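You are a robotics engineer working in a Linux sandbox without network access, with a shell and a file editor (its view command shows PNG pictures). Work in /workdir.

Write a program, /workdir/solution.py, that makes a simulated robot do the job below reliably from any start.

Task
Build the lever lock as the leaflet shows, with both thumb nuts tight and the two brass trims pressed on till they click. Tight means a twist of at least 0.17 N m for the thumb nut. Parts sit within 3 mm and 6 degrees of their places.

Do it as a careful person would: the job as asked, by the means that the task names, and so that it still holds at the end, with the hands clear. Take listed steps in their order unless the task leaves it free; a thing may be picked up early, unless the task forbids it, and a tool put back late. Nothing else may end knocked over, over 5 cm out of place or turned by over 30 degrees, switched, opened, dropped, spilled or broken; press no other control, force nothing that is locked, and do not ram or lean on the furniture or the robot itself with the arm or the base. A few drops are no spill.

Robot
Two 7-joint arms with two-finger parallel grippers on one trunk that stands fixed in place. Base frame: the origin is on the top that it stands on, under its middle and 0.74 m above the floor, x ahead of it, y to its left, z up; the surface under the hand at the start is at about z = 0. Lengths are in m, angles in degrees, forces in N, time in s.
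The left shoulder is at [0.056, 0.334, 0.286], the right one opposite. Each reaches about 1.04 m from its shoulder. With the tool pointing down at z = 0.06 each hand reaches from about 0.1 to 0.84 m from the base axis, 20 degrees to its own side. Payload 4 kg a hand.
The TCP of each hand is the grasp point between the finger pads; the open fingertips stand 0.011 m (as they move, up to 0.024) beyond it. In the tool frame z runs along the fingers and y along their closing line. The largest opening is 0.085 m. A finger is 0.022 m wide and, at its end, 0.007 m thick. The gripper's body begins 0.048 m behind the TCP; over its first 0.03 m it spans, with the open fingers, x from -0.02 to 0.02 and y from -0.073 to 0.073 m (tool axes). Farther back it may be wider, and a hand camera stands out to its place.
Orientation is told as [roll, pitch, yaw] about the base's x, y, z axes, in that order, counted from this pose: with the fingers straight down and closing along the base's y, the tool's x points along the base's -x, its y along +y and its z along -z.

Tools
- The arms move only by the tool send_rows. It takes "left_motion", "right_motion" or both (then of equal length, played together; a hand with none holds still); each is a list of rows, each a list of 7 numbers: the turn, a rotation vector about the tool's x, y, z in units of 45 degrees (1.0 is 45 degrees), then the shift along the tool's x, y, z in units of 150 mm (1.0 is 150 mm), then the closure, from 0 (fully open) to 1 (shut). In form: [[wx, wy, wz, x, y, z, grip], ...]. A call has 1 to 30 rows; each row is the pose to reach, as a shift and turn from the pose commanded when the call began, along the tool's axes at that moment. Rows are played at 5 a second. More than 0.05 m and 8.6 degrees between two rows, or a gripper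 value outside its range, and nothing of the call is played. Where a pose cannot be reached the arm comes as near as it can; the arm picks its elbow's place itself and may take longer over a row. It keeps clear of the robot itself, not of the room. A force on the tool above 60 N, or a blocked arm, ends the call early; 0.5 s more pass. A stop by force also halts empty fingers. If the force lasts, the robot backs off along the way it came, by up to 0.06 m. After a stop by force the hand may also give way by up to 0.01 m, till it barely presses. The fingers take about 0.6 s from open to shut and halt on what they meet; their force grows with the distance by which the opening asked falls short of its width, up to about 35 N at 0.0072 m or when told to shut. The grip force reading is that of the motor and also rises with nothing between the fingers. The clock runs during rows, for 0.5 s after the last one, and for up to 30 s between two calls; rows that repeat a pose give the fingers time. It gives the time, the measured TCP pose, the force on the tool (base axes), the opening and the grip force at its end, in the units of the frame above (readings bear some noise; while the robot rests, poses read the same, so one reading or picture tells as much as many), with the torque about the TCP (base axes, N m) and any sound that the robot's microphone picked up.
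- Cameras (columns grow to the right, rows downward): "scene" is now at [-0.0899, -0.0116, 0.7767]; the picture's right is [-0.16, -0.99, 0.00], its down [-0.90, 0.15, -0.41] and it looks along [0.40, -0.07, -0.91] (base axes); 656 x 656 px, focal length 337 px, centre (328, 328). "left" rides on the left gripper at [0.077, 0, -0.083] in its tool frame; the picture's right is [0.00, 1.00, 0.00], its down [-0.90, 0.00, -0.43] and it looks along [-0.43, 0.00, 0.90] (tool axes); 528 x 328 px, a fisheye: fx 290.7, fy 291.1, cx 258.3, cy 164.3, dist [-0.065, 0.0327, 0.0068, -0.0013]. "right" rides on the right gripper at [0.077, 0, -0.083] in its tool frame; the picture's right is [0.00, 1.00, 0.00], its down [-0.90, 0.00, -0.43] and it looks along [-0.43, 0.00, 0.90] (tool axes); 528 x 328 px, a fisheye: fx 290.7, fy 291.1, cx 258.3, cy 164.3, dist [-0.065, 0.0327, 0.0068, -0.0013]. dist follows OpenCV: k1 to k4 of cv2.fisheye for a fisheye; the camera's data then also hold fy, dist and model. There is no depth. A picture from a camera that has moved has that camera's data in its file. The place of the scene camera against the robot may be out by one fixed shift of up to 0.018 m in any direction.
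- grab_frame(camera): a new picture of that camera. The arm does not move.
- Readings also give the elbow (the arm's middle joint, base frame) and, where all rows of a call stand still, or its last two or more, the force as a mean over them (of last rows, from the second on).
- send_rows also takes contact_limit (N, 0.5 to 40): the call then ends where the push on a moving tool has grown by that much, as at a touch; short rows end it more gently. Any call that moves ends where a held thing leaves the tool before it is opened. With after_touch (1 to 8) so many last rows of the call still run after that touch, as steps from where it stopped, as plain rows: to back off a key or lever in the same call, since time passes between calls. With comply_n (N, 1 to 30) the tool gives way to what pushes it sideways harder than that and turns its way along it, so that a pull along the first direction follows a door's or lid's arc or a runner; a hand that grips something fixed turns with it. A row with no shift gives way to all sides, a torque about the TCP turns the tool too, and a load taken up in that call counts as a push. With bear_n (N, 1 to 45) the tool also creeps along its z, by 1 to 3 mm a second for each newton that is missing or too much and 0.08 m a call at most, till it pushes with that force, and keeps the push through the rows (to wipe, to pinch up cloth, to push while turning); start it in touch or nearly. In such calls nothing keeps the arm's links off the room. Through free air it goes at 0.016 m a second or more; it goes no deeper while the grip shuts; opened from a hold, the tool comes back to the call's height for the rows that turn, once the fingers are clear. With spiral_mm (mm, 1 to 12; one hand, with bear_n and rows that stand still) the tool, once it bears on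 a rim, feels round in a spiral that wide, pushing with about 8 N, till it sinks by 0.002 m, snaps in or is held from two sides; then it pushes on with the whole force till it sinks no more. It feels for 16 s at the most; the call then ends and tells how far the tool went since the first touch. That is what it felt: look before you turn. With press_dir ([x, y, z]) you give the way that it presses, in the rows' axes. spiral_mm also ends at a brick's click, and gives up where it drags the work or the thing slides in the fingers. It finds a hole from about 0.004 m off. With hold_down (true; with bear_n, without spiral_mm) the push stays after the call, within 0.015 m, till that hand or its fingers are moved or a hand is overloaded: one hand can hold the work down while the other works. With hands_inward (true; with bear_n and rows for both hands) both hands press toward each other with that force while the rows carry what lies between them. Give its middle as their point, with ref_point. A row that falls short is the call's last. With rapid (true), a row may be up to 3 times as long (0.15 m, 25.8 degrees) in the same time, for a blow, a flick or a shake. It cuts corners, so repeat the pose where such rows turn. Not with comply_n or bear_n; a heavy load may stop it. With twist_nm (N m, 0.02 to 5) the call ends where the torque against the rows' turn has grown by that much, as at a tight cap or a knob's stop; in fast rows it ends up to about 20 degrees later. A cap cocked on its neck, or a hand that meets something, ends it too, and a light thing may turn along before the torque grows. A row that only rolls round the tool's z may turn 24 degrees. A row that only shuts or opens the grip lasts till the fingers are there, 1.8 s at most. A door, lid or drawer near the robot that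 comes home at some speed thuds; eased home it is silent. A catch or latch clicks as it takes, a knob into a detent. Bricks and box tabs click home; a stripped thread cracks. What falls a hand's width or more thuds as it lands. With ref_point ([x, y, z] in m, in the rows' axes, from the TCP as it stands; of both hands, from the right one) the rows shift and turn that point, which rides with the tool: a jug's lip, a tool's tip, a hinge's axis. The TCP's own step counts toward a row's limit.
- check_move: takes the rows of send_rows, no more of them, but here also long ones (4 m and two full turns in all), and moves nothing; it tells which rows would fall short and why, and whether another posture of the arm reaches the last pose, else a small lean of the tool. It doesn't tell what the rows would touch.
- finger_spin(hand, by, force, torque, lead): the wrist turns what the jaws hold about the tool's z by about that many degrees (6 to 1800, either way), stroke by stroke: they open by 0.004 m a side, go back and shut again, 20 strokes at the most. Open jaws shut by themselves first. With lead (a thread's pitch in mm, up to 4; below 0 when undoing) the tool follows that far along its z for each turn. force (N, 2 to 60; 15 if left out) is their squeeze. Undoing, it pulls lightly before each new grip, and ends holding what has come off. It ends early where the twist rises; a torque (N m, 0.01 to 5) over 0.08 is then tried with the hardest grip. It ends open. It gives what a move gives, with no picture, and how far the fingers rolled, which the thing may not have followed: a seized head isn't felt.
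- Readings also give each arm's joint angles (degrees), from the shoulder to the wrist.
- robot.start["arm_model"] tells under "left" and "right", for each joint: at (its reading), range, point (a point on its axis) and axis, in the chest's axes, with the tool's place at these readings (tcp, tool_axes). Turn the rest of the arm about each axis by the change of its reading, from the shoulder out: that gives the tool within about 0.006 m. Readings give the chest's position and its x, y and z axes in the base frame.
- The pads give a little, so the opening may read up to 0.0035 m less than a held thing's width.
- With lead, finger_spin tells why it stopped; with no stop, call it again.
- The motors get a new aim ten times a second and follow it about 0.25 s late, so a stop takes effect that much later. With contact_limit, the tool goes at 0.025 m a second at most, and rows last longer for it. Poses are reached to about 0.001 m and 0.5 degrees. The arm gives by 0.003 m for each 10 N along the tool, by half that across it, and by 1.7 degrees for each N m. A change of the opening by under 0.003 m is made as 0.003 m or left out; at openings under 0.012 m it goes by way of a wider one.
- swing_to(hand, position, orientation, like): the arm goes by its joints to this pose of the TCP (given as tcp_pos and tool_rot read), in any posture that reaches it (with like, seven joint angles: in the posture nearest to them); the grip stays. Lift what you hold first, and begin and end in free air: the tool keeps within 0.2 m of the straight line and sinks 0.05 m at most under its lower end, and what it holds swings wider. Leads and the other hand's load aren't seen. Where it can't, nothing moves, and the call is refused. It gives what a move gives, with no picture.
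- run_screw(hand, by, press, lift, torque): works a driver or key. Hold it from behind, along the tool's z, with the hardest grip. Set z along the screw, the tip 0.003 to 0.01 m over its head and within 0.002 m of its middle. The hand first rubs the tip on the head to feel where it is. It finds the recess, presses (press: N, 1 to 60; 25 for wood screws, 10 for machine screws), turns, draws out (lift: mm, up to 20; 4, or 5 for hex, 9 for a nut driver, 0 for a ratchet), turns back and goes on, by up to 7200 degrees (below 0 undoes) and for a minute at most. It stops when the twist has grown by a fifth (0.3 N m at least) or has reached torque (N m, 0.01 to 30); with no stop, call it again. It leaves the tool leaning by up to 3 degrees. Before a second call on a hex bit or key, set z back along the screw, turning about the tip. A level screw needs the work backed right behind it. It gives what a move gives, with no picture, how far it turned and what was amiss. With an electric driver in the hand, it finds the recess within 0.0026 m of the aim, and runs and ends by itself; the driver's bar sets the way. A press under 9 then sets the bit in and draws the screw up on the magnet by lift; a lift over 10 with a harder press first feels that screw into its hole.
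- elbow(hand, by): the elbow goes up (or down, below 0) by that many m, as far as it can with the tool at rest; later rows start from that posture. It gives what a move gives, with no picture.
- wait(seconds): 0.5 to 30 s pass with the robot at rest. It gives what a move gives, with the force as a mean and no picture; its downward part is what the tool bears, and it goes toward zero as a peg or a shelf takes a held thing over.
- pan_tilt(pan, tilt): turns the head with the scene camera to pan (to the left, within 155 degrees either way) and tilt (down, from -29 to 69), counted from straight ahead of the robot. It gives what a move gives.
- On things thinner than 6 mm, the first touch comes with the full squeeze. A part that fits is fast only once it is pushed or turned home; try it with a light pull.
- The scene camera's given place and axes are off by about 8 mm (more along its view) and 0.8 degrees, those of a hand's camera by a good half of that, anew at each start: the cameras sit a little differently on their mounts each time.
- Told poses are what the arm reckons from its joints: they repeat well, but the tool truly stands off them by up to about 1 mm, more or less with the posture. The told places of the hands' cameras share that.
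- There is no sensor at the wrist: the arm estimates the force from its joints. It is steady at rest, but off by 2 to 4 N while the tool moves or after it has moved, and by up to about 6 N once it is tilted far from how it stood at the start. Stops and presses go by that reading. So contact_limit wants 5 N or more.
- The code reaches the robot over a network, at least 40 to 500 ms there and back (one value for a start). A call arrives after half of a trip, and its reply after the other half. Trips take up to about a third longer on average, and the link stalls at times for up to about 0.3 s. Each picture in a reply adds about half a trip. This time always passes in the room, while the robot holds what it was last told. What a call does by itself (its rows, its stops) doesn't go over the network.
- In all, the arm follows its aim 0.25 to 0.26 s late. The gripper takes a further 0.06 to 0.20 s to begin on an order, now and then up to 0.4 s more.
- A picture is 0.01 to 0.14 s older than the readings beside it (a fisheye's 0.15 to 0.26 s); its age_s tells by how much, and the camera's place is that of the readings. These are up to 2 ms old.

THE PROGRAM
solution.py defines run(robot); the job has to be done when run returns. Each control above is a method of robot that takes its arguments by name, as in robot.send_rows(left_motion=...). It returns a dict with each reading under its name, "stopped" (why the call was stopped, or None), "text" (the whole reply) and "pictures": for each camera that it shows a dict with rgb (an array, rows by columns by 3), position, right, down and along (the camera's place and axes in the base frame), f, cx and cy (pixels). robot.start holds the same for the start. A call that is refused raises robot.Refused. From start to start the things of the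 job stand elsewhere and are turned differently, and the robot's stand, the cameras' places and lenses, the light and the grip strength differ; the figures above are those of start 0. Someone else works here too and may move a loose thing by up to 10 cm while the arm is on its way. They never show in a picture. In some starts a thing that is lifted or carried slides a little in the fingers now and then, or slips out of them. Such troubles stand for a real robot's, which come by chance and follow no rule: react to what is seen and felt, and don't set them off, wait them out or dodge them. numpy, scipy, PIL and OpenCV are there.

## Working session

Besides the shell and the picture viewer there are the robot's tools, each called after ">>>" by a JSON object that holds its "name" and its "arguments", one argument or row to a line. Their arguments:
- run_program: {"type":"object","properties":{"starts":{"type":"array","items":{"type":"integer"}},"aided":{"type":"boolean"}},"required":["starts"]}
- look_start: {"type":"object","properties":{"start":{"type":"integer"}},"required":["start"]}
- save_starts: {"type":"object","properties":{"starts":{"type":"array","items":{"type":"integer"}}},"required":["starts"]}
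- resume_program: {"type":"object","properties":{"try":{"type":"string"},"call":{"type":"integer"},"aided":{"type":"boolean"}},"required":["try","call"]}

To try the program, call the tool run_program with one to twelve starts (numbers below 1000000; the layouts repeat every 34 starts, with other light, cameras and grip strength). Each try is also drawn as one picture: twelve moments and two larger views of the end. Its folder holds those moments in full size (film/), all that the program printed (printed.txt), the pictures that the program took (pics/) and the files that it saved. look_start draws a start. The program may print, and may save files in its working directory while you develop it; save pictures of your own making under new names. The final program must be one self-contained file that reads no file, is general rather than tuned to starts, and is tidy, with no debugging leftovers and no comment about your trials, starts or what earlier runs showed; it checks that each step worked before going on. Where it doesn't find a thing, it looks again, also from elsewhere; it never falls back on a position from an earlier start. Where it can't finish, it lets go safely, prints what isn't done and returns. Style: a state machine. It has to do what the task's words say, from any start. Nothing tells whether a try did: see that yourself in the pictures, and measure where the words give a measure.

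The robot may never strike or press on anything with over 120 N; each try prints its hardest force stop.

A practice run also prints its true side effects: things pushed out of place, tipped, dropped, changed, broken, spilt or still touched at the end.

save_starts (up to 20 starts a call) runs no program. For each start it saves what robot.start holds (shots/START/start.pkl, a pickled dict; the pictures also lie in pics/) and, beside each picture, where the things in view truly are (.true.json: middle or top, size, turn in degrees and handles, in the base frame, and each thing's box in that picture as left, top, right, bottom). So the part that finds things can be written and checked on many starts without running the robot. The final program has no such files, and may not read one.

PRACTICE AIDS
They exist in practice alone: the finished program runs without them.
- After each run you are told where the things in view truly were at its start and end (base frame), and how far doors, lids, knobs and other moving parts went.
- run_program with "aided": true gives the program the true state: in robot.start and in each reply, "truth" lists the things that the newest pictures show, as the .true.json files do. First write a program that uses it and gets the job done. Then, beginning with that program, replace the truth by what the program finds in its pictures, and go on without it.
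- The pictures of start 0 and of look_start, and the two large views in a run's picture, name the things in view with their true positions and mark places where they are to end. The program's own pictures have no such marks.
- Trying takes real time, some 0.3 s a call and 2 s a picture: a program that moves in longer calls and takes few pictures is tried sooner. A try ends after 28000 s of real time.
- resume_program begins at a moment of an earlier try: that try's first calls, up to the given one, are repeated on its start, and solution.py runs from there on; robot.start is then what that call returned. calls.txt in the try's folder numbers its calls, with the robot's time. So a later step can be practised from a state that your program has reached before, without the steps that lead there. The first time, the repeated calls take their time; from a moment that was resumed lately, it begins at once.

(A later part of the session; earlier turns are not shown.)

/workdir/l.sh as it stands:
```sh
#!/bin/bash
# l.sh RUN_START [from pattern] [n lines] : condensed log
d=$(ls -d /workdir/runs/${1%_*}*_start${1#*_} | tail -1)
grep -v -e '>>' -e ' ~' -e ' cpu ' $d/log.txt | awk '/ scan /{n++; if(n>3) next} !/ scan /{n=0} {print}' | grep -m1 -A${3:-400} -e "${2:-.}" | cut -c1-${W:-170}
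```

```bash
cd /workdir; for s in 1 6; do grep -e '~wig' -e ' lean ' -e gauge runs/032_start$s/log.txt | cut -c1-170; done; grep -B3 -A3 "stopped on its way" runs/032_start6/log.txt | cut -c1-250
```

```text
46 132s >> gauge 1
60 152s gauge -10.25 [-10.10 -10.57]
80 185s ~wig 0 tool 0.18 tq 0.16 twist 0.13 open 35.70 F [-1.80 0.40 1.00] knob -3.89 fol -2.89
81 186s ~wig 1 tool 1.08 tq 0.21 twist 0.13 open 35.70 F [-1.50 -0.30 1.00] knob -2.89 fol -2.89
82 188s ~wig 2 tool 2.08 tq 0.30 twist 0.17 open 35.70 F [-1.80 -0.50 0.20] knob -1.89 fol -2.89
83 189s ~wig 3 tool 3.08 tq -0.07 twist -0.01 open 35.70 F [-0.90 0.50 0.80] knob -0.89 fol -2.89
84 190s ~wig 4 tool 4.08 tq 0.03 twist 0.04 open 35.70 F [-0.70 0.70 0.60] knob 0.11 fol -2.89
85 192s ~wig 5 tool 5.08 tq 0.07 twist 0.06 open 35.70 F [-2.50 -0.40 -0.20] knob 1.11 fol -2.89
86 193s ~wig 6 tool 6.08 tq 0.08 twist 0.06 open 35.70 F [-2.30 -0.10 -0.30] knob 2.11 fol -2.89
87 194s ~wig 7 tool 7.08 tq 0.08 twist 0.06 open 35.70 F [-2.00 -0.40 0.20] knob 3.11 fol -2.89
88 196s ~wig 8 tool 8.08 tq 0.04 twist 0.04 open 35.70 F [-1.90 0.10 1.10] knob 4.11 fol -1.89
89 197s ~wig 9 tool 9.08 tq -0.08 twist -0.02 open 35.70 F [-1.20 -0.40 0.00] knob 5.11 fol -1.89
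90 198s ~wig 10 tool 10.08 tq 0.12 twist 0.08 open 35.70 F [-0.30 -0.20 0.40] knob 6.11 fol -0.89
91 200s ~wig 11 tool 11.08 tq 0.05 twist 0.05 open 35.70 F [-1.10 -0.50 -0.80] knob 7.11 fol 1.11
92 201s ~wig 12 tool 12.08 tq 0.18 twist 0.11 open 35.70 F [-0.60 0.90 0.30] knob 8.11 fol 1.11
93 202s ~wig 13 tool 13.08 tq -0.09 twist -0.02 open 35.70 F [-0.80 0.40 1.00] knob 9.11 fol 1.11
94 203s ~wig 12 tool 12.08 tq -0.01 twist 0.02 open 35.70 F [-1.60 0.20 0.30] knob 8.11 fol 1.11
95 205s ~wig 11 tool 11.08 tq 0.05 twist 0.05 open 35.70 F [-1.40 0.00 -0.10] knob 7.11 fol 1.11
96 206s ~wig 10 tool 10.08 tq -0.06 twist -0.01 open 35.70 F [-1.50 0.60 -0.30] knob 6.11 fol 1.11
97 207s ~wig 9 tool 9.08 tq -0.08 twist -0.02 open 35.70 F [-1.00 1.50 -0.70] knob 5.11 fol 2.11
98 209s ~wig 8 tool 8.08 tq 0.12 twist 0.08 open 35.70 F [-0.50 0.20 -0.60] knob 4.11 fol 2.11
99 210s ~wig 7 tool 7.08 tq 0.07 twist 0.06 open 35.70 F [-0.30 0.70 -0.50] knob 3.11 fol 2.11
100 211s ~wig 6 tool 6.08 tq -0.12 twist -0.04 open 35.70 F [-1.80 0.70 -0.20] knob 2.11 fol 2.11
101 212s ~wig 5 tool 5.08 tq -0.06 twist -0.01 open 35.70 F [-1.00 0.10 0.10] knob 1.11 fol 2.11
102 214s ~wig 4 tool 4.08 tq 0.11 twist 0.08 open 35.70 F [-1.10 0.40 0.10] knob 0.11 fol 2.11
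103 215s ~wig 3 tool 3.08 tq 0.00 twist 0.02 open 35.70 F [-1.90 0.30 0.10] knob -0.89 fol 2.11
104 216s ~wig 2 tool 2.08 tq -0.09 twist -0.02 open 35.70 F [-0.70 0.20 0.60] knob -1.89 fol 2.11
105 218s ~wig 1 tool 1.08 tq -0.07 twist -0.01 open 35.70 F [-1.50 -0.10 0.30] knob -2.89 fol 2.11
106 219s ~wig 0 tool 0.08 tq 0.04 twist 0.04 open 35.70 F [-1.40 0.30 0.10] knob -3.89 fol 0.11
107 220s ~wig -1 tool -0.92 tq -0.03 twist 0.01 open 35.70 F [-1.20 0.50 0.30] knob -4.89 fol 0.11
108 222s ~wig -2 tool -1.92 tq -0.01 twist 0.02 open 35.70 F [-1.60 1.70 0.70] knob -5.89 fol -0.89
109 223s ~wig -3 tool -2.92 tq 0.13 twist 0.09 open 35.70 F [-1.90 1.60 1.10] knob -6.89 fol -1.89
110 224s ~wig -4 tool -3.92 tq -0.12 twist -0.04 open 35.70 F [-1.70 1.00 -0.30] knob -7.89 fol -2.89
111 225s ~wig -5 tool -4.92 tq -0.03 twist 0.01 open 35.70 F [-1.30 0.90 0.20] knob -8.89 fol -3.89
112 227s ~wig -6 tool -5.92 tq 0.11 twist 0.08 open 35.70 F [-0.70 0.80 -0.10] knob -9.89 fol -3.89
113 228s ~wig -7 tool -6.92 tq 0.05 twist 0.05 open 35.70 F [-1.50 0.50 -0.10] knob -10.89 fol -3.89
114 229s ~wig -8 tool -7.82 tq 0.02 twist 0.06 open 35.70 F [-0.90 0.10 -0.40] knob -11.89 fol -3.89
115 231s ~wig -9 tool -8.62 tq 0.29 twist 0.26 open 35.70 F [-1.00 1.50 -0.10] knob -12.89 fol -4.89
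116 232s ~wig -10 tool -9.52 tq 0.47 twist 0.38 open 35.70 F [-1.90 1.40 0.60] knob -12.89 fol -4.89
117 233s ~wig -11 tool -10.62 tq 0.57 twist 0.40 open 35.70 F [-0.80 2.80 0.10] knob -12.89 fol -4.89
118 234s ~wig -12 tool -11.82 tq 0.44 twist 0.27 open 35.70 F [-0.40 2.20 -0.60] knob -12.89 fol -4.89
119 236s ~wig -13 tool -12.92 tq 0.45 twist 0.25 open 35.70 F [-2.00 1.30 -0.60] knob -12.89 fol -4.89
120 237s ~wig -12 tool -12.12 tq 0.11 twist 0.02 open 35.70 F [-1.30 -0.10 -0.30] knob -11.89 fol -4.89
121 238s ~wig -11 tool -11.12 tq 0.08 twist 0.01 open 35.70 F [-1.30 0.30 -0.50] knob -10.89 fol -4.89
122 240s ~wig -10 tool -10.22 tq 0.19 twist 0.03 open 35.70 F [-1.20 0.90 -1.40] knob -9.89 fol -4.89
123 241s ~wig -9 tool -9.22 tq -0.05 twist -0.09 open 35.70 F [-1.50 0.70 0.00] knob -8.89 fol -4.89
124 242s ~wig -8 tool -8.22 tq 0.02 twist -0.05 open 35.70 F [-1.00 0.30 0.00] knob -7.89 fol -4.89
125 244s ~wig -7 tool -7.22 tq 0.03 twist -0.05 open 35.70 F [-1.00 -1.20 -0.70] knob -6.89 fol -4.89
126 245s ~wig -6 tool -6.22 tq 0.05 twist -0.04 open 35.70 F [-1.60 -0.30 0.40] knob -5.89 fol -4.89
127 246s ~wig -5 tool -5.22 tq 0.02 twist -0.05 open 35.70 F [-1.20 0.30 0.20] knob -4.89 fol -4.89
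128 248s ~wig -4 tool -4.22 tq 0.00 twist -0.06 open 35.70 F [-2.10 0.00 -0.50] knob -3.89 fol -4.89
129 249s ~wig -3 tool -3.22 tq 0.12 twist -0.00 open 35.70 F [-1.40 -0.70 0.00] knob -2.89 fol -4.89
130 250s ~wig -2 tool -2.22 tq 0.04 twist -0.04 open 35.70 F [-1.40 0.90 -1.60] knob -1.89 fol -4.89
131 251s ~wig -1 tool -1.22 tq 0.01 twist -0.06 open 35.70 F [-0.40 0.60 -0.60] knob -0.89 fol -4.89
132 253s ~wig 0 tool -0.22 tq 0.17 twist 0.02 open 35.70 F [-1.10 1.40 0.70] knob 0.11 fol -4.89
132 253s lean 0.56 {'name': 'spindle knob', 'centre': [0.284, -0.138, 0.056], 'size': [0.036, 0.036, 0.068], 'yaw': 90.0, 'tilt': 0, 'foot_top_z': [0.022, 0.09]} {'name':
84 246s >> gauge 1
98 261s gauge 4.81 [4.78 4.78]
116 287s ~wig 0 tool -0.07 tq -0.18 twist -0.11 open 35.70 F [0.20 0.60 0.50] knob 1.06 fol 3.06
117 288s ~wig 1 tool 0.93 tq -0.13 twist -0.09 open 35.70 F [-0.30 0.90 1.30] knob 2.06 fol 3.06
118 289s ~wig 2 tool 1.93 tq -0.15 twist -0.10 open 35.70 F [-0.90 0.70 1.50] knob 3.06 fol 3.06
119 290s ~wig 3 tool 2.93 tq -0.19 twist -0.12 open 35.70 F [-0.80 0.30 0.70] knob 4.06 fol 3.06
120 291s ~wig 4 tool 3.93 tq -0.21 twist -0.13 open 35.70 F [-0.40 1.20 1.00] knob 5.06 fol 3.06
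121 292s ~wig 5 tool 4.93 tq -0.15 twist -0.10 open 35.70 F [-0.30 0.40 -0.20] knob 6.06 fol 3.06
122 293s ~wig 6 tool 5.93 tq -0.17 twist -0.11 open 35.70 F [0.10 0.80 0.00] knob 7.06 fol 3.06
123 294s ~wig 7 tool 6.93 tq -0.13 twist -0.09 open 35.70 F [0.30 0.80 0.20] knob 8.06 fol 2.06
124 295s ~wig 8 tool 7.93 tq -0.14 twist -0.09 open 35.70 F [-0.60 0.90 0.50] knob 9.06 fol 2.06
125 296s ~wig 9 tool 8.93 tq -0.15 twist -0.10 open 35.70 F [-0.20 0.50 0.30] knob 10.06 fol 3.06
126 297s ~wig 10 tool 9.93 tq -0.18 twist -0.11 open 35.70 F [0.80 0.70 1.30] knob 11.06 fol 3.06
127 298s ~wig 11 tool 10.93 tq -0.13 twist -0.09 open 35.70 F [0.50 -0.30 1.20] knob 12.06 fol 4.06
128 300s ~wig 12 tool 11.83 tq -0.18 twist -0.14 open 35.70 F [1.60 0.10 1.10] knob 13.06 fol 5.06
129 301s ~wig 13 tool 12.33 tq -0.49 twist -0.44 open 35.70 F [1.80 0.50 1.40] knob 13.06 fol 5.06
130 302s ~wig 12 tool 12.23 tq -0.22 twist -0.04 open 35.70 F [1.50 0.80 1.00] knob 13.06 fol 5.06
131 303s ~wig 11 tool 10.93 tq -0.14 twist -0.09 open 35.70 F [1.40 0.60 -0.30] knob 12.06 fol 5.06
132 304s ~wig 10 tool 9.93 tq -0.15 twist -0.10 open 35.70 F [0.60 0.00 0.70] knob 11.06 fol 5.06
133 305s ~wig 9 tool 9.03 tq -0.12 twist -0.05 open 35.70 F [0.00 0.70 1.30] knob 10.06 fol 4.06
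134 306s ~wig 8 tool 8.03 tq -0.08 twist -0.03 open 35.70 F [0.90 0.10 0.30] knob 9.06 fol 4.06
135 307s ~wig 7 tool 7.03 tq -0.03 twist -0.01 open 35.70 F [-0.20 1.60 1.70] knob 8.06 fol 4.06
136 308s ~wig 6 tool 6.03 tq 0.00 twist 0.01 open 35.70 F [-0.10 0.40 0.80] knob 7.06 fol 4.06
137 309s ~wig 5 tool 5.03 tq -0.11 twist -0.05 open 35.70 F [-0.40 0.30 1.20] knob 6.06 fol 4.06
138 310s ~wig 4 tool 4.03 tq -0.10 twist -0.04 open 35.70 F [-1.00 0.20 1.40] knob 5.06 fol 4.06
139 312s ~wig 3 tool 3.03 tq -0.16 twist -0.07 open 35.70 F [-0.20 -0.40 1.10] knob 4.06 fol 4.06
140 313s ~wig 2 tool 2.03 tq -0.17 twist -0.08 open 35.70 F [-1.20 0.90 0.80] knob 3.06 fol 4.06
141 314s ~wig 1 tool 1.03 tq -0.15 twist -0.07 open 35.70 F [0.10 0.70 0.40] knob 2.06 fol 4.06
142 315s ~wig 0 tool 0.03 tq -0.19 twist -0.09 open 35.70 F [0.20 1.10 -0.70] knob 1.06 fol 4.06
143 316s ~wig -1 tool -0.97 tq -0.19 twist -0.09 open 35.70 F [0.50 1.10 -0.10] knob 0.06 fol 4.06
144 317s ~wig -2 tool -1.97 tq -0.11 twist -0.05 open 35.70 F [0.00 1.00 0.70] knob -0.94 fol 4.06
145 318s ~wig -3 tool -2.97 tq -0.10 twist -0.04 open 35.70 F [-0.40 1.30 0.40] knob -1.94 fol 4.06
146 319s ~wig -4 tool -3.97 tq -0.11 twist -0.05 open 35.70 F [-0.50 1.00 0.00] knob -2.94 fol 3.06
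147 320s ~wig -5 tool -4.97 tq -0.07 twist -0.03 open 35.70 F [0.20 0.60 0.40] knob -3.94 fol 3.06
148 321s ~wig -6 tool -5.87 tq -0.04 twist 0.02 open 35.70 F [0.30 0.00 -0.30] knob -4.94 fol 2.06
149 322s ~wig -7 tool -6.77 tq -0.15 twist -0.01 open 35.70 F [0.30 0.50 0.00] knob -5.94 fol 2.06
150 323s ~wig -8 tool -7.77 tq -0.14 twist -0.00 open 35.70 F [0.30 -0.30 -0.10] knob -6.94 fol 1.06
151 324s ~wig -9 tool -8.77 tq -0.14 twist -0.00 open 35.70 F [0.40 -0.10 0.00] knob -7.94 fol 0.06
152 325s ~wig -10 tool -9.77 tq -0.13 twist 0.00 open 35.70 F [-0.10 0.20 0.60] knob -8.94 fol -0.94
153 326s ~wig -11 tool -10.77 tq -0.18 twist -0.02 open 35.70 F [-0.50 1.80 0.70] knob -9.94 fol -1.94
154 328s ~wig -12 tool -11.77 tq -0.10 twist 0.02 open 35.70 F [-0.30 1.40 0.80] knob -10.94 fol -2.94
155 329s ~wig -13 tool -12.67 tq -0.01 twist 0.09 open 35.70 F [-0.70 2.00 1.50] knob -11.94 fol -3.94
156 330s ~wig -12 tool -12.17 tq 0.00 twist -0.05 open 35.70 F [0.00 0.80 1.20] knob -11.94 fol -3.94
157 331s ~wig -11 tool -10.87 tq -0.01 twist 0.03 open 35.70 F [0.70 -0.10 0.70] knob -9.94 fol -3.94
158 332s ~wig -10 tool -9.97 tq -0.06 twist -0.02 open 35.70 F [0.60 -0.70 1.40] knob -8.94 fol -3.94
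159 333s ~wig -9 tool -8.97 tq -0.14 twist -0.06 open 35.70 F [0.70 0.50 0.60] knob -7.94 fol -3.94
160 334s ~wig -8 tool -8.07 tq -0.22 twist -0.13 open 35.70 F [0.90 1.10 0.70] knob -6.94 fol -2.94
161 335s ~wig -7 tool -7.07 tq -0.18 twist -0.11 open 35.70 F [0.50 1.60 0.90] knob -5.94 fol -2.94
162 336s ~wig -6 tool -6.07 tq -0.08 twist -0.06 open 35.70 F [-1.20 -0.10 0.00] knob -4.94 fol -2.94
163 337s ~wig -5 tool -5.07 tq -0.07 twist -0.06 open 35.70 F [-1.10 0.30 -1.30] knob -3.94 fol -2.94
164 338s ~wig -4 tool -4.07 tq -0.04 twist -0.04 open 35.70 F [-0.70 -0.20 -0.40] knob -2.94 fol -2.94
165 340s ~wig -3 tool -3.07 tq -0.07 twist -0.06 open 35.70 F [-0.50 0.00 -0.30] knob -1.94 fol -2.94
166 340s ~wig -2 tool -2.07 tq -0.15 twist -0.10 open 35.70 F [0.30 -0.10 -0.80] knob -0.94 fol -2.94
167 342s ~wig -1 tool -1.07 tq -0.19 twist -0.12 open 35.70 F [0.20 0.90 0.50] knob 0.06 fol -2.94
168 343s ~wig 0 tool -0.07 tq -0.11 twist -0.08 open 35.70 F [-1.20 0.30 0.00] knob 1.06 fol -2.94
168 343s lean 0.28 {'name': 'spindle knob', 'centre': [0.285, -0.138, 0.057], 'size': [0.036, 0.036, 0.068], 'yaw': 1.0, 'tilt': 0, 'foot_top_z': [0.023, 0.091]} {'name':
25 116s REFUSED swing_to swing_to was refused: it found no way there; nothing moved {'hand': 'right', 'position': [0.13, 0.232, 0.14], 'orientation': [-0.0, -0.0, 13.52], 'like': [82.766, 42.937, 0.001, 74.424, 0.006, 62.646, 110.756]}
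27 118s REFUSED swing_to swing_to was refused: it found no way there; nothing moved {'hand': 'right', 'position': [0.13, 0.232, 0.14], 'orientation': [-0.0, -0.0, 13.52], 'like': [82.766, 42.937, 0.001, 74.424, 0.006, 62.646, 110.756]}
29 120s REFUSED swing_to swing_to was refused: it found no way there; nothing moved {'hand': 'right', 'position': [0.13, 0.232, 0.14], 'orientation': [-0.0, -0.0, 13.52], 'like': [82.766, 42.937, 0.001, 74.424, 0.006, 62.646, 110.756]}
31 127s TROUBLE approach the right arm was stopped on its way
31 127s >> recover 0
32 127s >> choose 0
32 127s plan follower right 6.58 True 0.00 0.00 4.22 0.36 21.80 0.00
```

```bash
cd /workdir; for s in 3 12; do grep -e '~wig' runs/032_start$s/log.txt | awk '{printf "%s:%s/%s/k%s/f%s  ", $4,$10,$12,$(NF-2),$NF} END{print ""}'; grep -e ' lean ' -e 'gauge ' runs/032_start$s/log.txt | cut -c1-100; done; W=220 ./l.sh 032_6 "REFUSED" 8; sed -n '/^#2[4-9] /,/^#32 /p' runs/032_start6/text.txt | grep -e '^#' -e right_tcp -e right_joint -e stopped -e right_ft | cut -c1-230
```

```text
0:-0.02/35.50/k0.10/f0.10  1:-0.01/35.50/k1.10/f0.10  2:-0.00/35.50/k2.10/f0.10  3:0.01/35.50/k3.10/f0.10  4:-0.01/35.50/k4.10/f0.10  5:-0.04/35.50/k5.10/f0.10  6:0.01/35.50/k6.10/f0.10  7:-0.06/35.50/k7.10/f0.10  8:-0.02/35.50/k8.10/f2.10  9:-0.01/35.50/k9.10/f2.10  10:-0.05/35.50/k10.10/f3.10  11:-0.05/35.50/k11.10/f3.10  12:-0.06/35.50/k12.10/f4.10  13:-0.12/35.50/k13.10/f5.10  12:0.01/35.50/k12.10/f4.10  11:-0.03/35.50/k11.10/f3.10  10:0.01/35.50/k10.10/f2.10  9:0.09/35.50/k9.10/f3.10  8:0.07/35.50/k8.10/f3.10  7:0.05/35.50/k7.10/f3.10  6:0.03/35.50/k6.10/f3.10  5:0.02/35.50/k5.10/f3.10  4:0.10/35.50/k4.10/f1.10  3:0.06/35.50/k3.10/f1.10  2:0.06/35.50/k2.10/f1.10  1:0.05/35.50/k1.10/f1.10  0:0.06/35.50/k0.10/f1.10  -1:0.02/35.50/k-0.90/f1.10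  -2:0.07/35.50/k-1.90/f1.10  -3:0.03/35.50/k-2.90/f1.10  -4:0.00/35.50/k-3.90/f1.10  -5:-0.05/35.50/k-4.90/f1.10  -6:-0.02/35.50/k-5.90/f0.10  -7:-0.06/35.50/k-6.90/f-0.90  -8:-0.00/35.50/k-7.90/f-1.90  -9:-0.04/35.50/k-8.90/f-2.90  -10:0.05/35.50/k-9.90/f-2.90  -11:0.05/35.50/k-10.90/f-2.90  -12:0.11/35.50/k-11.90/f-3.90  -13:0.08/35.50/k-12.90/f-4.90  -12:0.06/35.50/k-11.90/f-3.90  -11:-0.04/35.50/k-10.90/f-2.90  -10:-0.05/35.50/k-9.90/f-2.90  -9:0.02/35.50/k-8.90/f-2.90  -8:-0.08/35.50/k-7.90/f-2.90  -7:0.08/35.50/k-6.90/f-2.90  -6:-0.01/35.50/k-5.90/f-2.90  -5:0.11/35.50/k-4.90/f-2.90  -4:0.00/35.50/k-3.90/f-2.90  -3:-0.08/35.50/k-2.90/f-2.90  -2:-0.06/35.50/k-1.90/f-2.90  -1:-0.04/35.50/k-0.90/f-2.90  0:-0.02/35.50/k0.10/f-2.90  
58 136s >> gauge 1
72 149s gauge 2.65 [2.48 2.86]
133 216s lean 0.63 {'name': 'spindle knob', 'centre': [0.285, 0.362, 0.057], 'size': [0.036, 0.036, 
0:0.06/35.60/k1.94/f-0.06  1:-0.04/35.60/k2.94/f-0.06  2:-0.07/35.60/k3.94/f0.94  3:-0.08/35.60/k4.94/f0.94  4:-0.09/35.60/k5.94/f0.94  5:-0.04/35.60/k6.94/f0.94  6:-0.10/35.60/k7.94/f1.94  7:-0.07/35.60/k8.94/f1.94  8:-0.08/35.60/k9.94/f2.94  9:0.00/35.60/k10.94/f2.94  10:-0.08/35.60/k11.94/f3.94  11:-0.12/35.60/k12.94/f4.94  12:-0.47/35.60/k12.94/f4.94  13:-0.60/35.60/k12.94/f4.94  12:-0.25/35.60/k12.94/f4.94  11:-0.06/35.60/k11.94/f3.94  10:-0.13/35.60/k10.94/f3.94  9:-0.07/35.60/k9.94/f3.94  8:-0.07/35.60/k8.94/f3.94  7:-0.06/35.60/k7.94/f3.94  6:-0.05/35.60/k6.94/f3.94  5:-0.01/35.60/k5.94/f3.94  4:-0.06/35.60/k4.94/f3.94  3:-0.05/35.60/k3.94/f3.94  2:-0.06/35.60/k2.94/f3.94  1:-0.02/35.60/k1.94/f3.94  0:-0.01/35.60/k0.94/f3.94  -1:-0.02/35.60/k-0.06/f2.94  -2:-0.04/35.60/k-1.06/f2.94  -3:0.03/35.60/k-2.06/f2.94  -4:0.06/35.60/k-3.06/f2.94  -5:0.07/35.60/k-4.06/f1.94  -6:0.06/35.60/k-5.06/f1.94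  -7:0.06/35.60/k-6.06/f0.94  -8:0.06/35.60/k-7.06/f-0.06  -9:-0.08/35.60/k-8.06/f-2.06  -10:-0.05/35.60/k-9.06/f-2.06  -11:-0.04/35.60/k-10.06/f-3.06  -12:0.01/35.60/k-11.06/f-4.06  -13:-0.08/35.60/k-12.06/f-4.06  -12:-0.09/35.60/k-11.06/f-4.06  -11:-0.09/35.60/k-10.06/f-4.06  -10:-0.10/35.60/k-9.06/f-4.06  -9:-0.06/35.60/k-8.06/f-4.06  -8:-0.05/35.60/k-7.06/f-4.06  -7:-0.04/35.60/k-6.06/f-4.06  -6:-0.01/35.60/k-5.06/f-4.06  -5:-0.01/35.60/k-4.06/f-4.06  -4:-0.11/35.60/k-3.06/f-4.06  -3:-0.03/35.60/k-2.06/f-2.06  -2:-0.04/35.60/k-1.06/f-2.06  -1:-0.03/35.60/k-0.06/f-2.06  0:-0.02/35.60/k0.94/f-2.06  
74 180s >> gauge 1
88 195s gauge -11.27 [-11.30 -11.14]
159 276s lean 5.77 {'name': 'spindle knob', 'centre': [0.438, -0.015, 0.057], 'size': [0.036, 0.036,
25 116s REFUSED swing_to swing_to was refused: it found no way there; nothing moved {'hand': 'right', 'position': [0.13, 0.232, 0.14], 'orientation': [-0.0, -0.0, 13.52], 'like': [82.766, 42.937, 0.001, 74.424, 0.006, 62
27 118s REFUSED swing_to swing_to was refused: it found no way there; nothing moved {'hand': 'right', 'position': [0.13, 0.232, 0.14], 'orientation': [-0.0, -0.0, 13.52], 'like': [82.766, 42.937, 0.001, 74.424, 0.006, 62
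29 120s REFUSED swing_to swing_to was refused: it found no way there; nothing moved {'hand': 'right', 'position': [0.13, 0.232, 0.14], 'orientation': [-0.0, -0.0, 13.52], 'like': [82.766, 42.937, 0.001, 74.424, 0.006, 62
31 127s TROUBLE approach the right arm was stopped on its way
32 127s plan follower right 6.58 True 0.00 0.00 4.22 0.36 21.80 0.00
36 162s close look 0.80 [0.86 0.13 0.00] [-0.00 0.00 0.40] 0
39 168s down [0.05 -0.33 0.13] 31.80 31.30
40 170s closed 20.90 21.80 [0.70 0.00 2.40]
61 203s held [0.51 0.40 0.37 0.39]
#24 swing_to {'hand': 'left', 'position': [0.360055777146354, 0.3281749693029799, 0.34005059874103405], 'orientation': [-0.005122831909640533, -0.007766034637317224, 23.259765202189172], 'like': [0.14506628114397585, -1.2458036243
right_tcp_pos: [0.6022, -0.5088, 0.2398]
right_ft_force: [-0.2, 1.7, 0.0]
right_joint angles: [-21.8, 28.9, -1.0, 82.7, -5.7, 54.6, 23.6]
#25 swing_to {'hand': 'right', 'position': [0.5160644806798629, -0.05493233117224173, 0.3417810739493421], 'orientation': [0.0021675166956239664, 0.010486889020731312, -81.89628945064321], 'like': [30.925772859212813, 31.223995935
right_tcp_pos: [0.5158, -0.0546, 0.3421]
right_ft_force: [0.5, 0.8, 0.8]
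right_joint angles: [29.9, 31.3, -2.2, 57.7, 1.3, 91.0, 66.5]
#27 swing_to {'hand': 'right', 'position': [0.3644684091032721, 0.14003384561881485, 0.2404307046156497], 'orientation': [0.008116678592156916, 0.03543707804246161, -34.015387902952995], 'like': [56.333070223560185, 37.11829635435
right_tcp_pos: [0.3643, 0.1404, 0.2403]
right_ft_force: [-0.7, 0.9, 0.5]
right_joint angles: [56.1, 37.0, -1.6, 66.3, 1.0, 76.4, 88.4]
#29 swing_to {'hand': 'right', 'position': [0.2533607550276873, 0.20192185083174627, 0.18981328518493884], 'orientation': [0.162516656802014, 0.021984116115531534, -10.204411945026031], 'like': [69.43307022356018, 39.9682963543598
right_tcp_pos: [0.2529, 0.2023, 0.1895]
right_ft_force: [-0.2, 0.5, 1.2]
right_joint angles: [69.5, 39.9, -0.8, 70.5, 0.5, 69.3, 99.6]
#31 send_rows {'contact_limit': 15}
right_tcp_pos: [0.1333, 0.231, 0.1412]
right_ft_force: [-0.2, 1.0, 0.8]
right_joint angles: [78.2, 43.2, -7.9, 74.2, 6.1, 62.9, 106.3]
#32 send_rows {}
```

```bash
cd /workdir; cat src/50_limb.py; cat src/65_views.py
```

```text
# ----------------------------------------------------------------------------------------------
# The arms' kinematics, and routes that keep clear of the workplace and the robot
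# ----------------------------------------------------------------------------------------------

class Trouble(Exception):
    """A step did not go as planned."""


class NoWay(Trouble):
    """No safe motion was found; nothing has been touched."""


class Slipped(Trouble):
    """The part is no longer between the fingers."""


class Stuck(Exception):
    """The job cannot be finished."""


def tool_at(point, yaw, lean=0.0):
    """A tool pose that points down; a positive lean tips the wrist toward the hand's camera."""
    return planar(*point, yaw) @ turn(y=-lean) @ DOWN


def between(start, end, share):
    pose = start @ turn(*rotation_vector(inverse(start) @ end) * share)
    pose[:3, 3] = start[:3, 3] + (end[:3, 3] - start[:3, 3]) * share
    return pose


def zyz(rotation, flipped=False):
    """Three angles about z, y and z again; `flipped` picks the set whose middle angle is negative."""
    r, sign = rotation, -1 if flipped else 1
    return np.degrees([np.arctan2(sign * r[1, 2], sign * r[0, 2]), sign * np.arccos(np.clip(r[2, 2], -1, 1)),
                       np.arctan2(sign * r[2, 1], -sign * r[2, 0])])


class Limb:
    """One arm's joints, from the model that the robot tells."""

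    def __init__(self, model, chest):
        self.points, self.axes = (np.array(model["point"]) + chest) * 1000, unit(np.array(model["axis"]))
        self.at, self.limit = np.array(model["at"]), np.array(model["range"])[:, 1]
        self.tool = shift(*(np.array(model["tcp"]) + chest) * 1000)
        self.tool[:3, :3] = Rotation.from_matrix(np.array(model["tool_axes"]).T).as_matrix()
        sign = -np.sign(self.axes[0, 2])
        self.signs = np.array([-sign, 1, sign, 1, sign, 1, sign])
        self.shoulder = np.r_[self.points[0, :2], self.points[1, 2]]
        self.upper = abs((self.points[3] - self.points[1]) @ self.axes[2])
        self.fore = abs((self.points[5] - self.points[3]) @ self.axes[4])
        self.hand = abs((self.tool[:3, 3] - self.points[5]) @ self.axes[6])

    def frames(self, joints):
        """Each joint's point and axis, and the tool's pose."""
        motion, points, axes = np.eye(4), [], []
        for point, axis, angle in zip(self.points, self.axes, joints - self.at):
            points.append(apply(motion, point))
            axes.append(motion[:3, :3] @ axis)
            step = turn(*axis * angle)
            step[:3, 3] = point - step[:3, :3] @ point
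            motion = motion @ step
        return np.array(points), np.array(axes), motion @ self.tool

    def bearing(self, point):
        return float(np.degrees(np.arctan2(*(point[:2] - self.shoulder[:2])[::-1])))

    def bend(self, tool):
        """The elbow's angle for this tool pose; 0 or 180 where it is out of reach."""
        span = length(tool[:3, 3] - self.hand * tool[:3, 2] - self.shoulder)
        cosine = (span ** 2 - self.upper ** 2 - self.fore ** 2) / (2 * self.upper * self.fore)
        return float(np.degrees(np.arccos(np.clip(cosine, -1, 1))))

    def sketch(self, tool, swivel=0.0):
        """Rough joint angles for the pose, with the elbow swung aside by `swivel` from straight up."""
        bend = self.bend(tool)
        way = unit(tool[:3, 3] - self.hand * tool[:3, 2] - self.shoulder)
        up = turn(*way * swivel)[:3, :3] @ unit(UP - way * way[2])
        rise = np.arctan2(self.fore * np.sin(np.radians(bend)), self.upper + self.fore * np.cos(np.radians(bend)))
        z, y = np.cos(rise) * way + np.sin(rise) * up, np.cross(up, way)
        upper = np.c_[np.cross(y, z), y, z]
        shoulder = min(zyz(upper), zyz(upper, flipped=True), key=lambda angles: abs(angles[2]))
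        wrist = zyz((upper @ turn(y=bend)[:3, :3]).T @ (tool @ turn(z=180))[:3, :3])
        return np.r_[shoulder, bend, wrist] * self.signs

    def solve(self, joints, tool):
        """The joint angles next to the given ones that reach the pose."""
        for _ in range(3):
            points, axes, now = self.frames(joints)
            slopes = np.r_[np.radians(np.cross(axes, now[:3, 3] - points)).T, 5 * axes.T]
            error = np.r_[tool[:3, 3] - now[:3, 3], 5 * rotation_vector(tool @ inverse(now))]
            joints = joints + slopes.T @ np.linalg.solve(slopes @ slopes.T + 0.01 * np.eye(6), error)
        return joints

    def within(self, joints):
        return bool(np.all(np.abs(joints) <= self.limit - 1) and joints[3] >= 10 and joints[5] >= 10)

    def easy(self, joints):
        """Whether the posture keeps away from the joints' ends and from a straight elbow or wrist."""
        within = np.all(np.abs(joints) <= self.limit - (10, 5, 10, 2.5, 10, 5, 12))
        return bool(within and joints[3] >= 22 and joints[5] >= 14)


# Balls (x, y, z, radius) round the hand, in the tool's axes; the last five stand for the wide open fingers.
HAND_BALLS = np.array([(0, 0, -260, 48), (0, 0, -210, 45), (0, 0, -160, 43), (0, 0, -115, 42),
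                       (58, 22, -155, 30), (58, -22, -155, 30), (80, 0, -100, 22), (-42, 0, -102, 26),
                       (0, 50, -75, 26), (0, -50, -75, 26), (0, 48, -15, 30), (0, -48, -15, 30), (0, 0, 0, 26)])
TRAVEL_HEIGHT, CARRY_HEIGHT = 110, 30
LEAFLET_FOOT, LEAFLET_SLOPE, LEAFLET_TOP, WALL = 242, np.radians(30), 262, 440


def hand_balls(tool, load=NO_LOAD):
    balls = np.r_[HAND_BALLS, load]
    return np.c_[apply(tool, balls[:, :3]), balls[:, 3]]


def arm_balls(limb, joints, load=NO_LOAD):
    """Balls round the upper arm (the first seven), the forearm (the next five), the hand and its load."""
    points, _, tool = limb.frames(joints)
    return np.r_[np.c_[np.linspace(points[1], points[3], 7), np.full(7, 58)],
                 np.c_[np.linspace(points[3], points[5], 6)[1:], np.full(5, 54)], hand_balls(tool, load)]


def ball_gap(first, second):
    return float((cdist(first[:, :3], second[:, :3]) - first[:, 3:] - second[:, 3]).min())


def raised(tool, load=NO_LOAD, height=TRAVEL_HEIGHT + 4):
    """The pose straight above this one from which hand and load pass over all that lies on the bench."""
    balls = hand_balls(tool, load)
    return shift(z=max(0.0, height - (balls[:, 2] - balls[:, 3]).min())) @ tool


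def corner(*gaps):
    """The distance from a corner, given the distances from its faces."""
    return length(np.maximum(np.stack(gaps, -1), 0)) + np.minimum(np.max(gaps, 0), 0)


class Room:
    """What stands round the case (wall, leaflets, the neighbours' kits) and the robot's fixed parts."""

    def __init__(self, case, limbs):
        self.back = inverse(case)
        self.posts = [((0, 0), 24, 900), ((0, 0), 49, 45), ((0, 0), 36, 100), *((limb.shoulder[:2], 50, 335) for limb in limbs)]

    def workplace(self, points):
        """Each point's distance from the workplace's fixed things."""
        x, y, z = np.moveaxis(apply(self.back, points), -1, 0)
        before = (LEAFLET_FOOT - y) * np.cos(LEAFLET_SLOPE) + z * np.sin(LEAFLET_SLOPE)
        beside = np.min([np.abs(x - 2) - 218, 425 - x, x + 620], 0)
        leaflets = corner(np.maximum(before, z - LEAFLET_TOP), beside)
        return np.min([WALL - y, leaflets, corner(410 - x, z - 50), corner(x + 560, z - 130)], 0)

    def robot(self, points):
        """Each point's distance from the arms' feet and from the trunk with its plate and leaning mast."""
        x, y, z = np.moveaxis(points, -1, 0)
        plate = corner(np.abs(x + 19) - 92, np.abs(y) - 27, np.abs(z - 100) - 7)
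        mast = corner(np.hypot(x + 0.28 * (z - 106), y) - 22, 100 - z)
        return np.min([plate, mast, *(corner(length(points[..., :2] - place) - radius, z - top)
                                      for place, radius, top in self.posts)], 0)

    def clearance(self, points):
        """The least distance of these points from the room and the robot's fixed parts as they rise."""
        points = points + np.array([0, 50, 100])[:, None, None] * UP
        return min(self.workplace(points).min(), self.robot(points).min() - 3)

    def aloft(self, tool, load):
        """The pose, this one or straight above it, from which the hand can swing off clear of the workplace."""
        for pose in (shift(z=z) @ tool for z in range(0, 201, 20)):
            balls = hand_balls(pose, load)
            if (self.workplace(balls[:, :3]) - balls[:, 3]).min() > 12:
                return pose
        return tool

    def in_sight(self, eye, points, balls):
        """Which points are hidden from the eye neither by the room nor by the robot."""
        rays = np.linspace(points, eye, 30)[1:-5]
        gaps = [self.robot(rays), self.workplace(rays), *(length(rays - ball[:3]) - ball[3] for ball in balls)]
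        return np.min(gaps, (0, 1)) > 0

    def gap(self, balls):
        """An arm's least distance from the room, the robot's fixed parts and itself."""
        centres, radii = balls[:, :3], balls[:, 3]
        return min((self.workplace(centres) - radii).min(), (self.robot(centres[3:]) - radii[3:]).min(),
                   ball_gap(balls[:5], balls[12:]))

    def stance(self, limb, tools, roomy=False):
        """Postures along the tool poses, taken one after the other; None if there are no easy, clear ones.

        If `roomy`, there must be space to spare, even for wide open fingers."""
        gap, balls = (20, slice(None)) if roomy else (4, slice(-5))
        for swivel in 0, 12, -12, 25, -25, 40, -40:
            if not all(limb.easy(limb.sketch(tool, swivel)) for tool in (tools[-1], tools[0])):
                continue
            path = [limb.solve(limb.sketch(tools[0], swivel), tools[0])]
            for start, end in zip(tools, tools[1:]):
                path += [limb.solve(path[-1], between(start, end, 0.5))]
                path += [limb.solve(path[-1], end)]
            if all(limb.easy(joints) and self.gap(arm_balls(limb, joints)[balls]) >= gap for joints in path):
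                return path
        return None

    def route(self, limb, start, goal, load=NO_LOAD, other=None, effort=2500):
        """Postures to swing through from start to goal, and the balls swept; None if there is no way."""
        def gap(joints):
            balls = arm_balls(limb, joints, load)
            return min(self.gap(balls), np.inf if other is None else ball_gap(balls, other) - 20,
                       (balls[:, 2] - balls[:, 3]).min() - TRAVEL_HEIGHT + 20)

        def leg(a, b):
            return np.linspace(a, b, int(np.abs(b - a).max() / 5) + 3)

        def clear(a, b, least=10):
            return all(gap(joints) >= min(least, *(ends + length(joints - [start, goal]) / 4)) for joints in leg(a, b)[::-1])

        ends = np.array([gap(start), gap(goal)]) - 2
        plain = (way for way in self._detours(limb, start, goal, (200, 340, 480)) if all(clear(*ab, 15) for ab in zip(way, way[1:])))
        way = next(plain, None) or self._explore(limb, start, goal, clear, effort)
        if way is None:
            return None
        return ([joints for ab in zip(way, way[1:]) for joints in self._hops(limb, *ab)],
                np.concatenate([arm_balls(limb, joints, load) for ab in zip(way, way[1:]) for joints in leg(*ab)]))

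    @staticmethod
    def _explore(limb, start, goal, clear, effort):
        """A way of clear legs, found by growing a tree of postures from each end; None if the trees do not meet."""
        random, trees = np.random.default_rng(), ([[start]], [[goal]])
        for count in range(effort):
            point = limb.shoulder + apply(turn(z=random.uniform(0, 360)), random.uniform((80, 0, -130), (480, 0, 280)))
            aim = limb.sketch(tool_at(point, *random.uniform((0, -30), (360, 30))), random.uniform(-50, 50))
            branch = min(trees[count % 2], key=lambda branch: length(branch[-1] - aim))
            step = branch[-1] + (aim - branch[-1]) * min(1, random.uniform(15, 90) / length(aim - branch[-1]))
            if limb.within(step) and clear(branch[-1], step):
                trees[count % 2].append([*branch, step])
                rest = min(trees[1 - count % 2], key=lambda branch: length(branch[-1] - step))
                if clear(rest[-1], step):
                    left, way = [*branch, step, *rest[::-1]][::-1 if count % 2 else 1], [start]
                    while len(left) > 1:
                        left = left[next((k for k in range(len(left) - 1, 1, -1) if clear(left[0], left[k])), 1):]
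                        way.append(left[0])
                    return way
        return None

    def skim(self, limb, start, goal, load, points, relief):
        """Postures a short way apart that take these points of hand and load just over the relief, from above the
        start to above the goal, and the balls swept; None if there is no such way."""
        def gap(joints):
            return min(self.gap(arm_balls(limb, joints, load)[:-len(load) - 5]),
                       8 + self.clearance(apply(limb.frames(joints)[2], points[::9])))

        ends = [gap(joints) - 2 for joints in (start, goal)]
        steepest = max(180 - tilt_of(limb.frames(joints)[2]) for joints in (start, goal)) + 12
        for way in self._detours(limb, start, goal, (90,)):
            legs = [np.linspace(a, b, 4 * int(self._stride(limb, a, b) / 45 + 1) + 1)[1:] for a, b in zip(way, way[1:])]
            path = np.concatenate([[start], *legs])
            tools = np.array([limb.frames(joints)[2] for joints in path])
            if max(180 - tilt_of(tool) for tool in tools) > steepest:
                continue
            swept = points @ tools[:, :3, :3].transpose(0, 2, 1) + tools[:, None, :3, 3]
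            heights = tools[:, 2, 3] + np.maximum(CARRY_HEIGHT - swept[..., 2].min(1), 10 - relief.headroom(swept, 12))
            stops = [limb.solve(path[k], shift(z=heights[max(k - 4, 0):k + 5].max() - tools[k, 2, 3]) @ tools[k])
                     for k in range(0, len(path), 4)]
            if all(limb.within(joints) and gap(joints) >= min(15, *np.add(ends, length(joints - [stops[0], stops[-1]]) / 3))
                   for joints in stops):
                return stops, np.concatenate([arm_balls(limb, joints, load) for joints in stops])
        return None

    @staticmethod
    def _stride(limb, start, goal):
        """About how many mm the hand and its load travel in a swing."""
        tools = [limb.frames(joints)[2] for joints in np.linspace(start, goal, 5)]
        return sum(apart(a, b) @ (1, 1.3) for a, b in zip(tools, tools[1:]))

    @staticmethod
    def tucked(limb, joints, radius, height):
        """The posture with the hand upright at this radius and height, facing the way that these joints do."""
        bearing = np.radians(limb.bearing(limb.frames(joints)[0][5]))
        point = [*limb.shoulder[:2] + radius * np.array([np.cos(bearing), np.sin(bearing)]), height]
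        return np.r_[limb.sketch(tool_at(point, 0))[:6], joints[6]]

    def _detours(self, limb, start, goal, heights):
        """Sequences of postures from start to goal, the shortest first."""
        ways = [[start, goal]]
        radii = [length(limb.frames(joints)[0][5, :2] - limb.shoulder[:2]) for joints in (start, goal)]
        for radius, height in itertools.product((None, 420, 300, 220, 170, 130), heights):
            a, b = (self.tucked(limb, joints, radius or min(own, 620), height) for joints, own in zip((start, goal), radii))
            ways += [start, (a + b) / 2, goal], [start, a, goal], [start, b, goal], [start, a, b, goal]
        return sorted((way for way in ways if all(map(limb.within, way[1:-1]))),
                      key=lambda way: np.abs(np.diff(way, axis=0)).max(1).sum())

    def _hops(self, limb, start, goal):
        """Splits a swing until the tool keeps near the straight line in each part."""
        middle = (start + goal) / 2
        a, b, c = (limb.frames(joints)[2][:3, 3] for joints in (start, middle, goal))
        if length(b - (a + c) / 2) < 120 and b[2] > min(a[2], c[2]) - 25:
            return [goal]
        return self._hops(limb, start, middle) + self._hops(limb, middle, goal)


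# ----------------------------------------------------------------------------------------------
# Choosing views of the bench
# ----------------------------------------------------------------------------------------------

class Lookout:
    def __init__(self, cell):
        self.cell, self.clear, self.sight, self.screens = cell, {}, None, ()
        for arm in cell.arms:
            lens = arm.lens
            hidden = np.max([lens.silhouette(*finger) for finger in lens.fingers], 0)
            self.clear[arm] = cv2.erode(1 - hidden, np.ones((25, 25), np.uint8), borderValue=0).astype(bool)

    def framed(self, arm, tool, spots):
        """Which spots lie near enough, well inside the picture and beside the fingers."""
        local, clear = apply(inverse(tool @ arm.mount), spots), self.clear[arm]
        pixels = np.clip(arm.lens.pixels(local).astype(int), 0, np.array(clear.shape[::-1]) - 1)
        return clear[pixels[:, 1], pixels[:, 0]] & (length(local) < self.sight)

    def shown(self, arm, tool, joints, spots):
        """Which of those are hidden neither by the robot nor by a leaflet or the screens."""
        shown = self.framed(arm, tool, spots)
        balls = np.r_[arm_balls(arm.limb, joints)[:12], self.cell.other(arm).balls]
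        eye = (tool @ arm.mount)[:3, 3]
        shown[shown] = self.cell.room.in_sight(eye, spots[shown], balls) & ~hidden_by(self.screens, spots[shown], eye)
        return shown

    def views(self, spots, height, avoid=()):
        """Arms and tool poses that show the most spots for the least travel, best first."""
        cells = np.unique(np.round((spots - spots.mean(0))[:, :2] / 90), axis=0) * 90 + spots.mean(0)[:2]
        options = []
        for arm, place, yaw, lean in itertools.product(self.cell.arms, cells, range(0, 360, 30), (-15, 10)):
            ahead = 77 - (height + 83) * np.tan(np.radians(15 + lean))
            tool = tool_at(apply(planar(*place, height, yaw), [ahead, 0, 0]), yaw, lean)
            joints = arm.limb.sketch(tool)
            eye = (tool @ arm.mount)[:3, 3]
            if 22 < joints[3] < 142 and all(length(eye - other) > 70 for other in avoid):
                cost = 1 + np.abs(joints - arm.joints).max() / 120 + 0.2 * (lean > 0)
                options.append((-self.framed(arm, tool, spots).sum() / cost, len(options), cost, arm, tool))
        heapq.heapify(options)
        while options and options[0][0] < 0:
            _, index, cost, arm, tool = heapq.heappop(options)
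            if cost is None:
                yield arm, tool
                continue
            path = self.cell.room.stance(arm.limb, [tool], roomy=True)
            if path:
                crowded = ball_gap(arm_balls(arm.limb, path[0]), self.cell.other(arm).balls) < 35
                count = (self.framed(arm, tool, spots) if crowded else self.shown(arm, tool, path[0], spots)).sum()
                heapq.heappush(options, (-count / (cost + crowded), index, None, arm, tool))

    def look(self, spots, height, avoid=(), sight=450, screens=()):
        """Takes the best picture of the spots from within `sight` of them; gives it with the spots that it shows."""
        self.sight, self.screens = sight, screens
        for arm, tool in itertools.islice(self.views(spots, height, avoid), 12):
            try:
                self.cell.travel(arm, [tool], roomy=True)
            except NoWay:
                continue
            arm.open()
            return arm.look(), self.shown(arm, arm.tool, arm.joints, spots)
        raise NoWay("no camera gets a view of that place")
```

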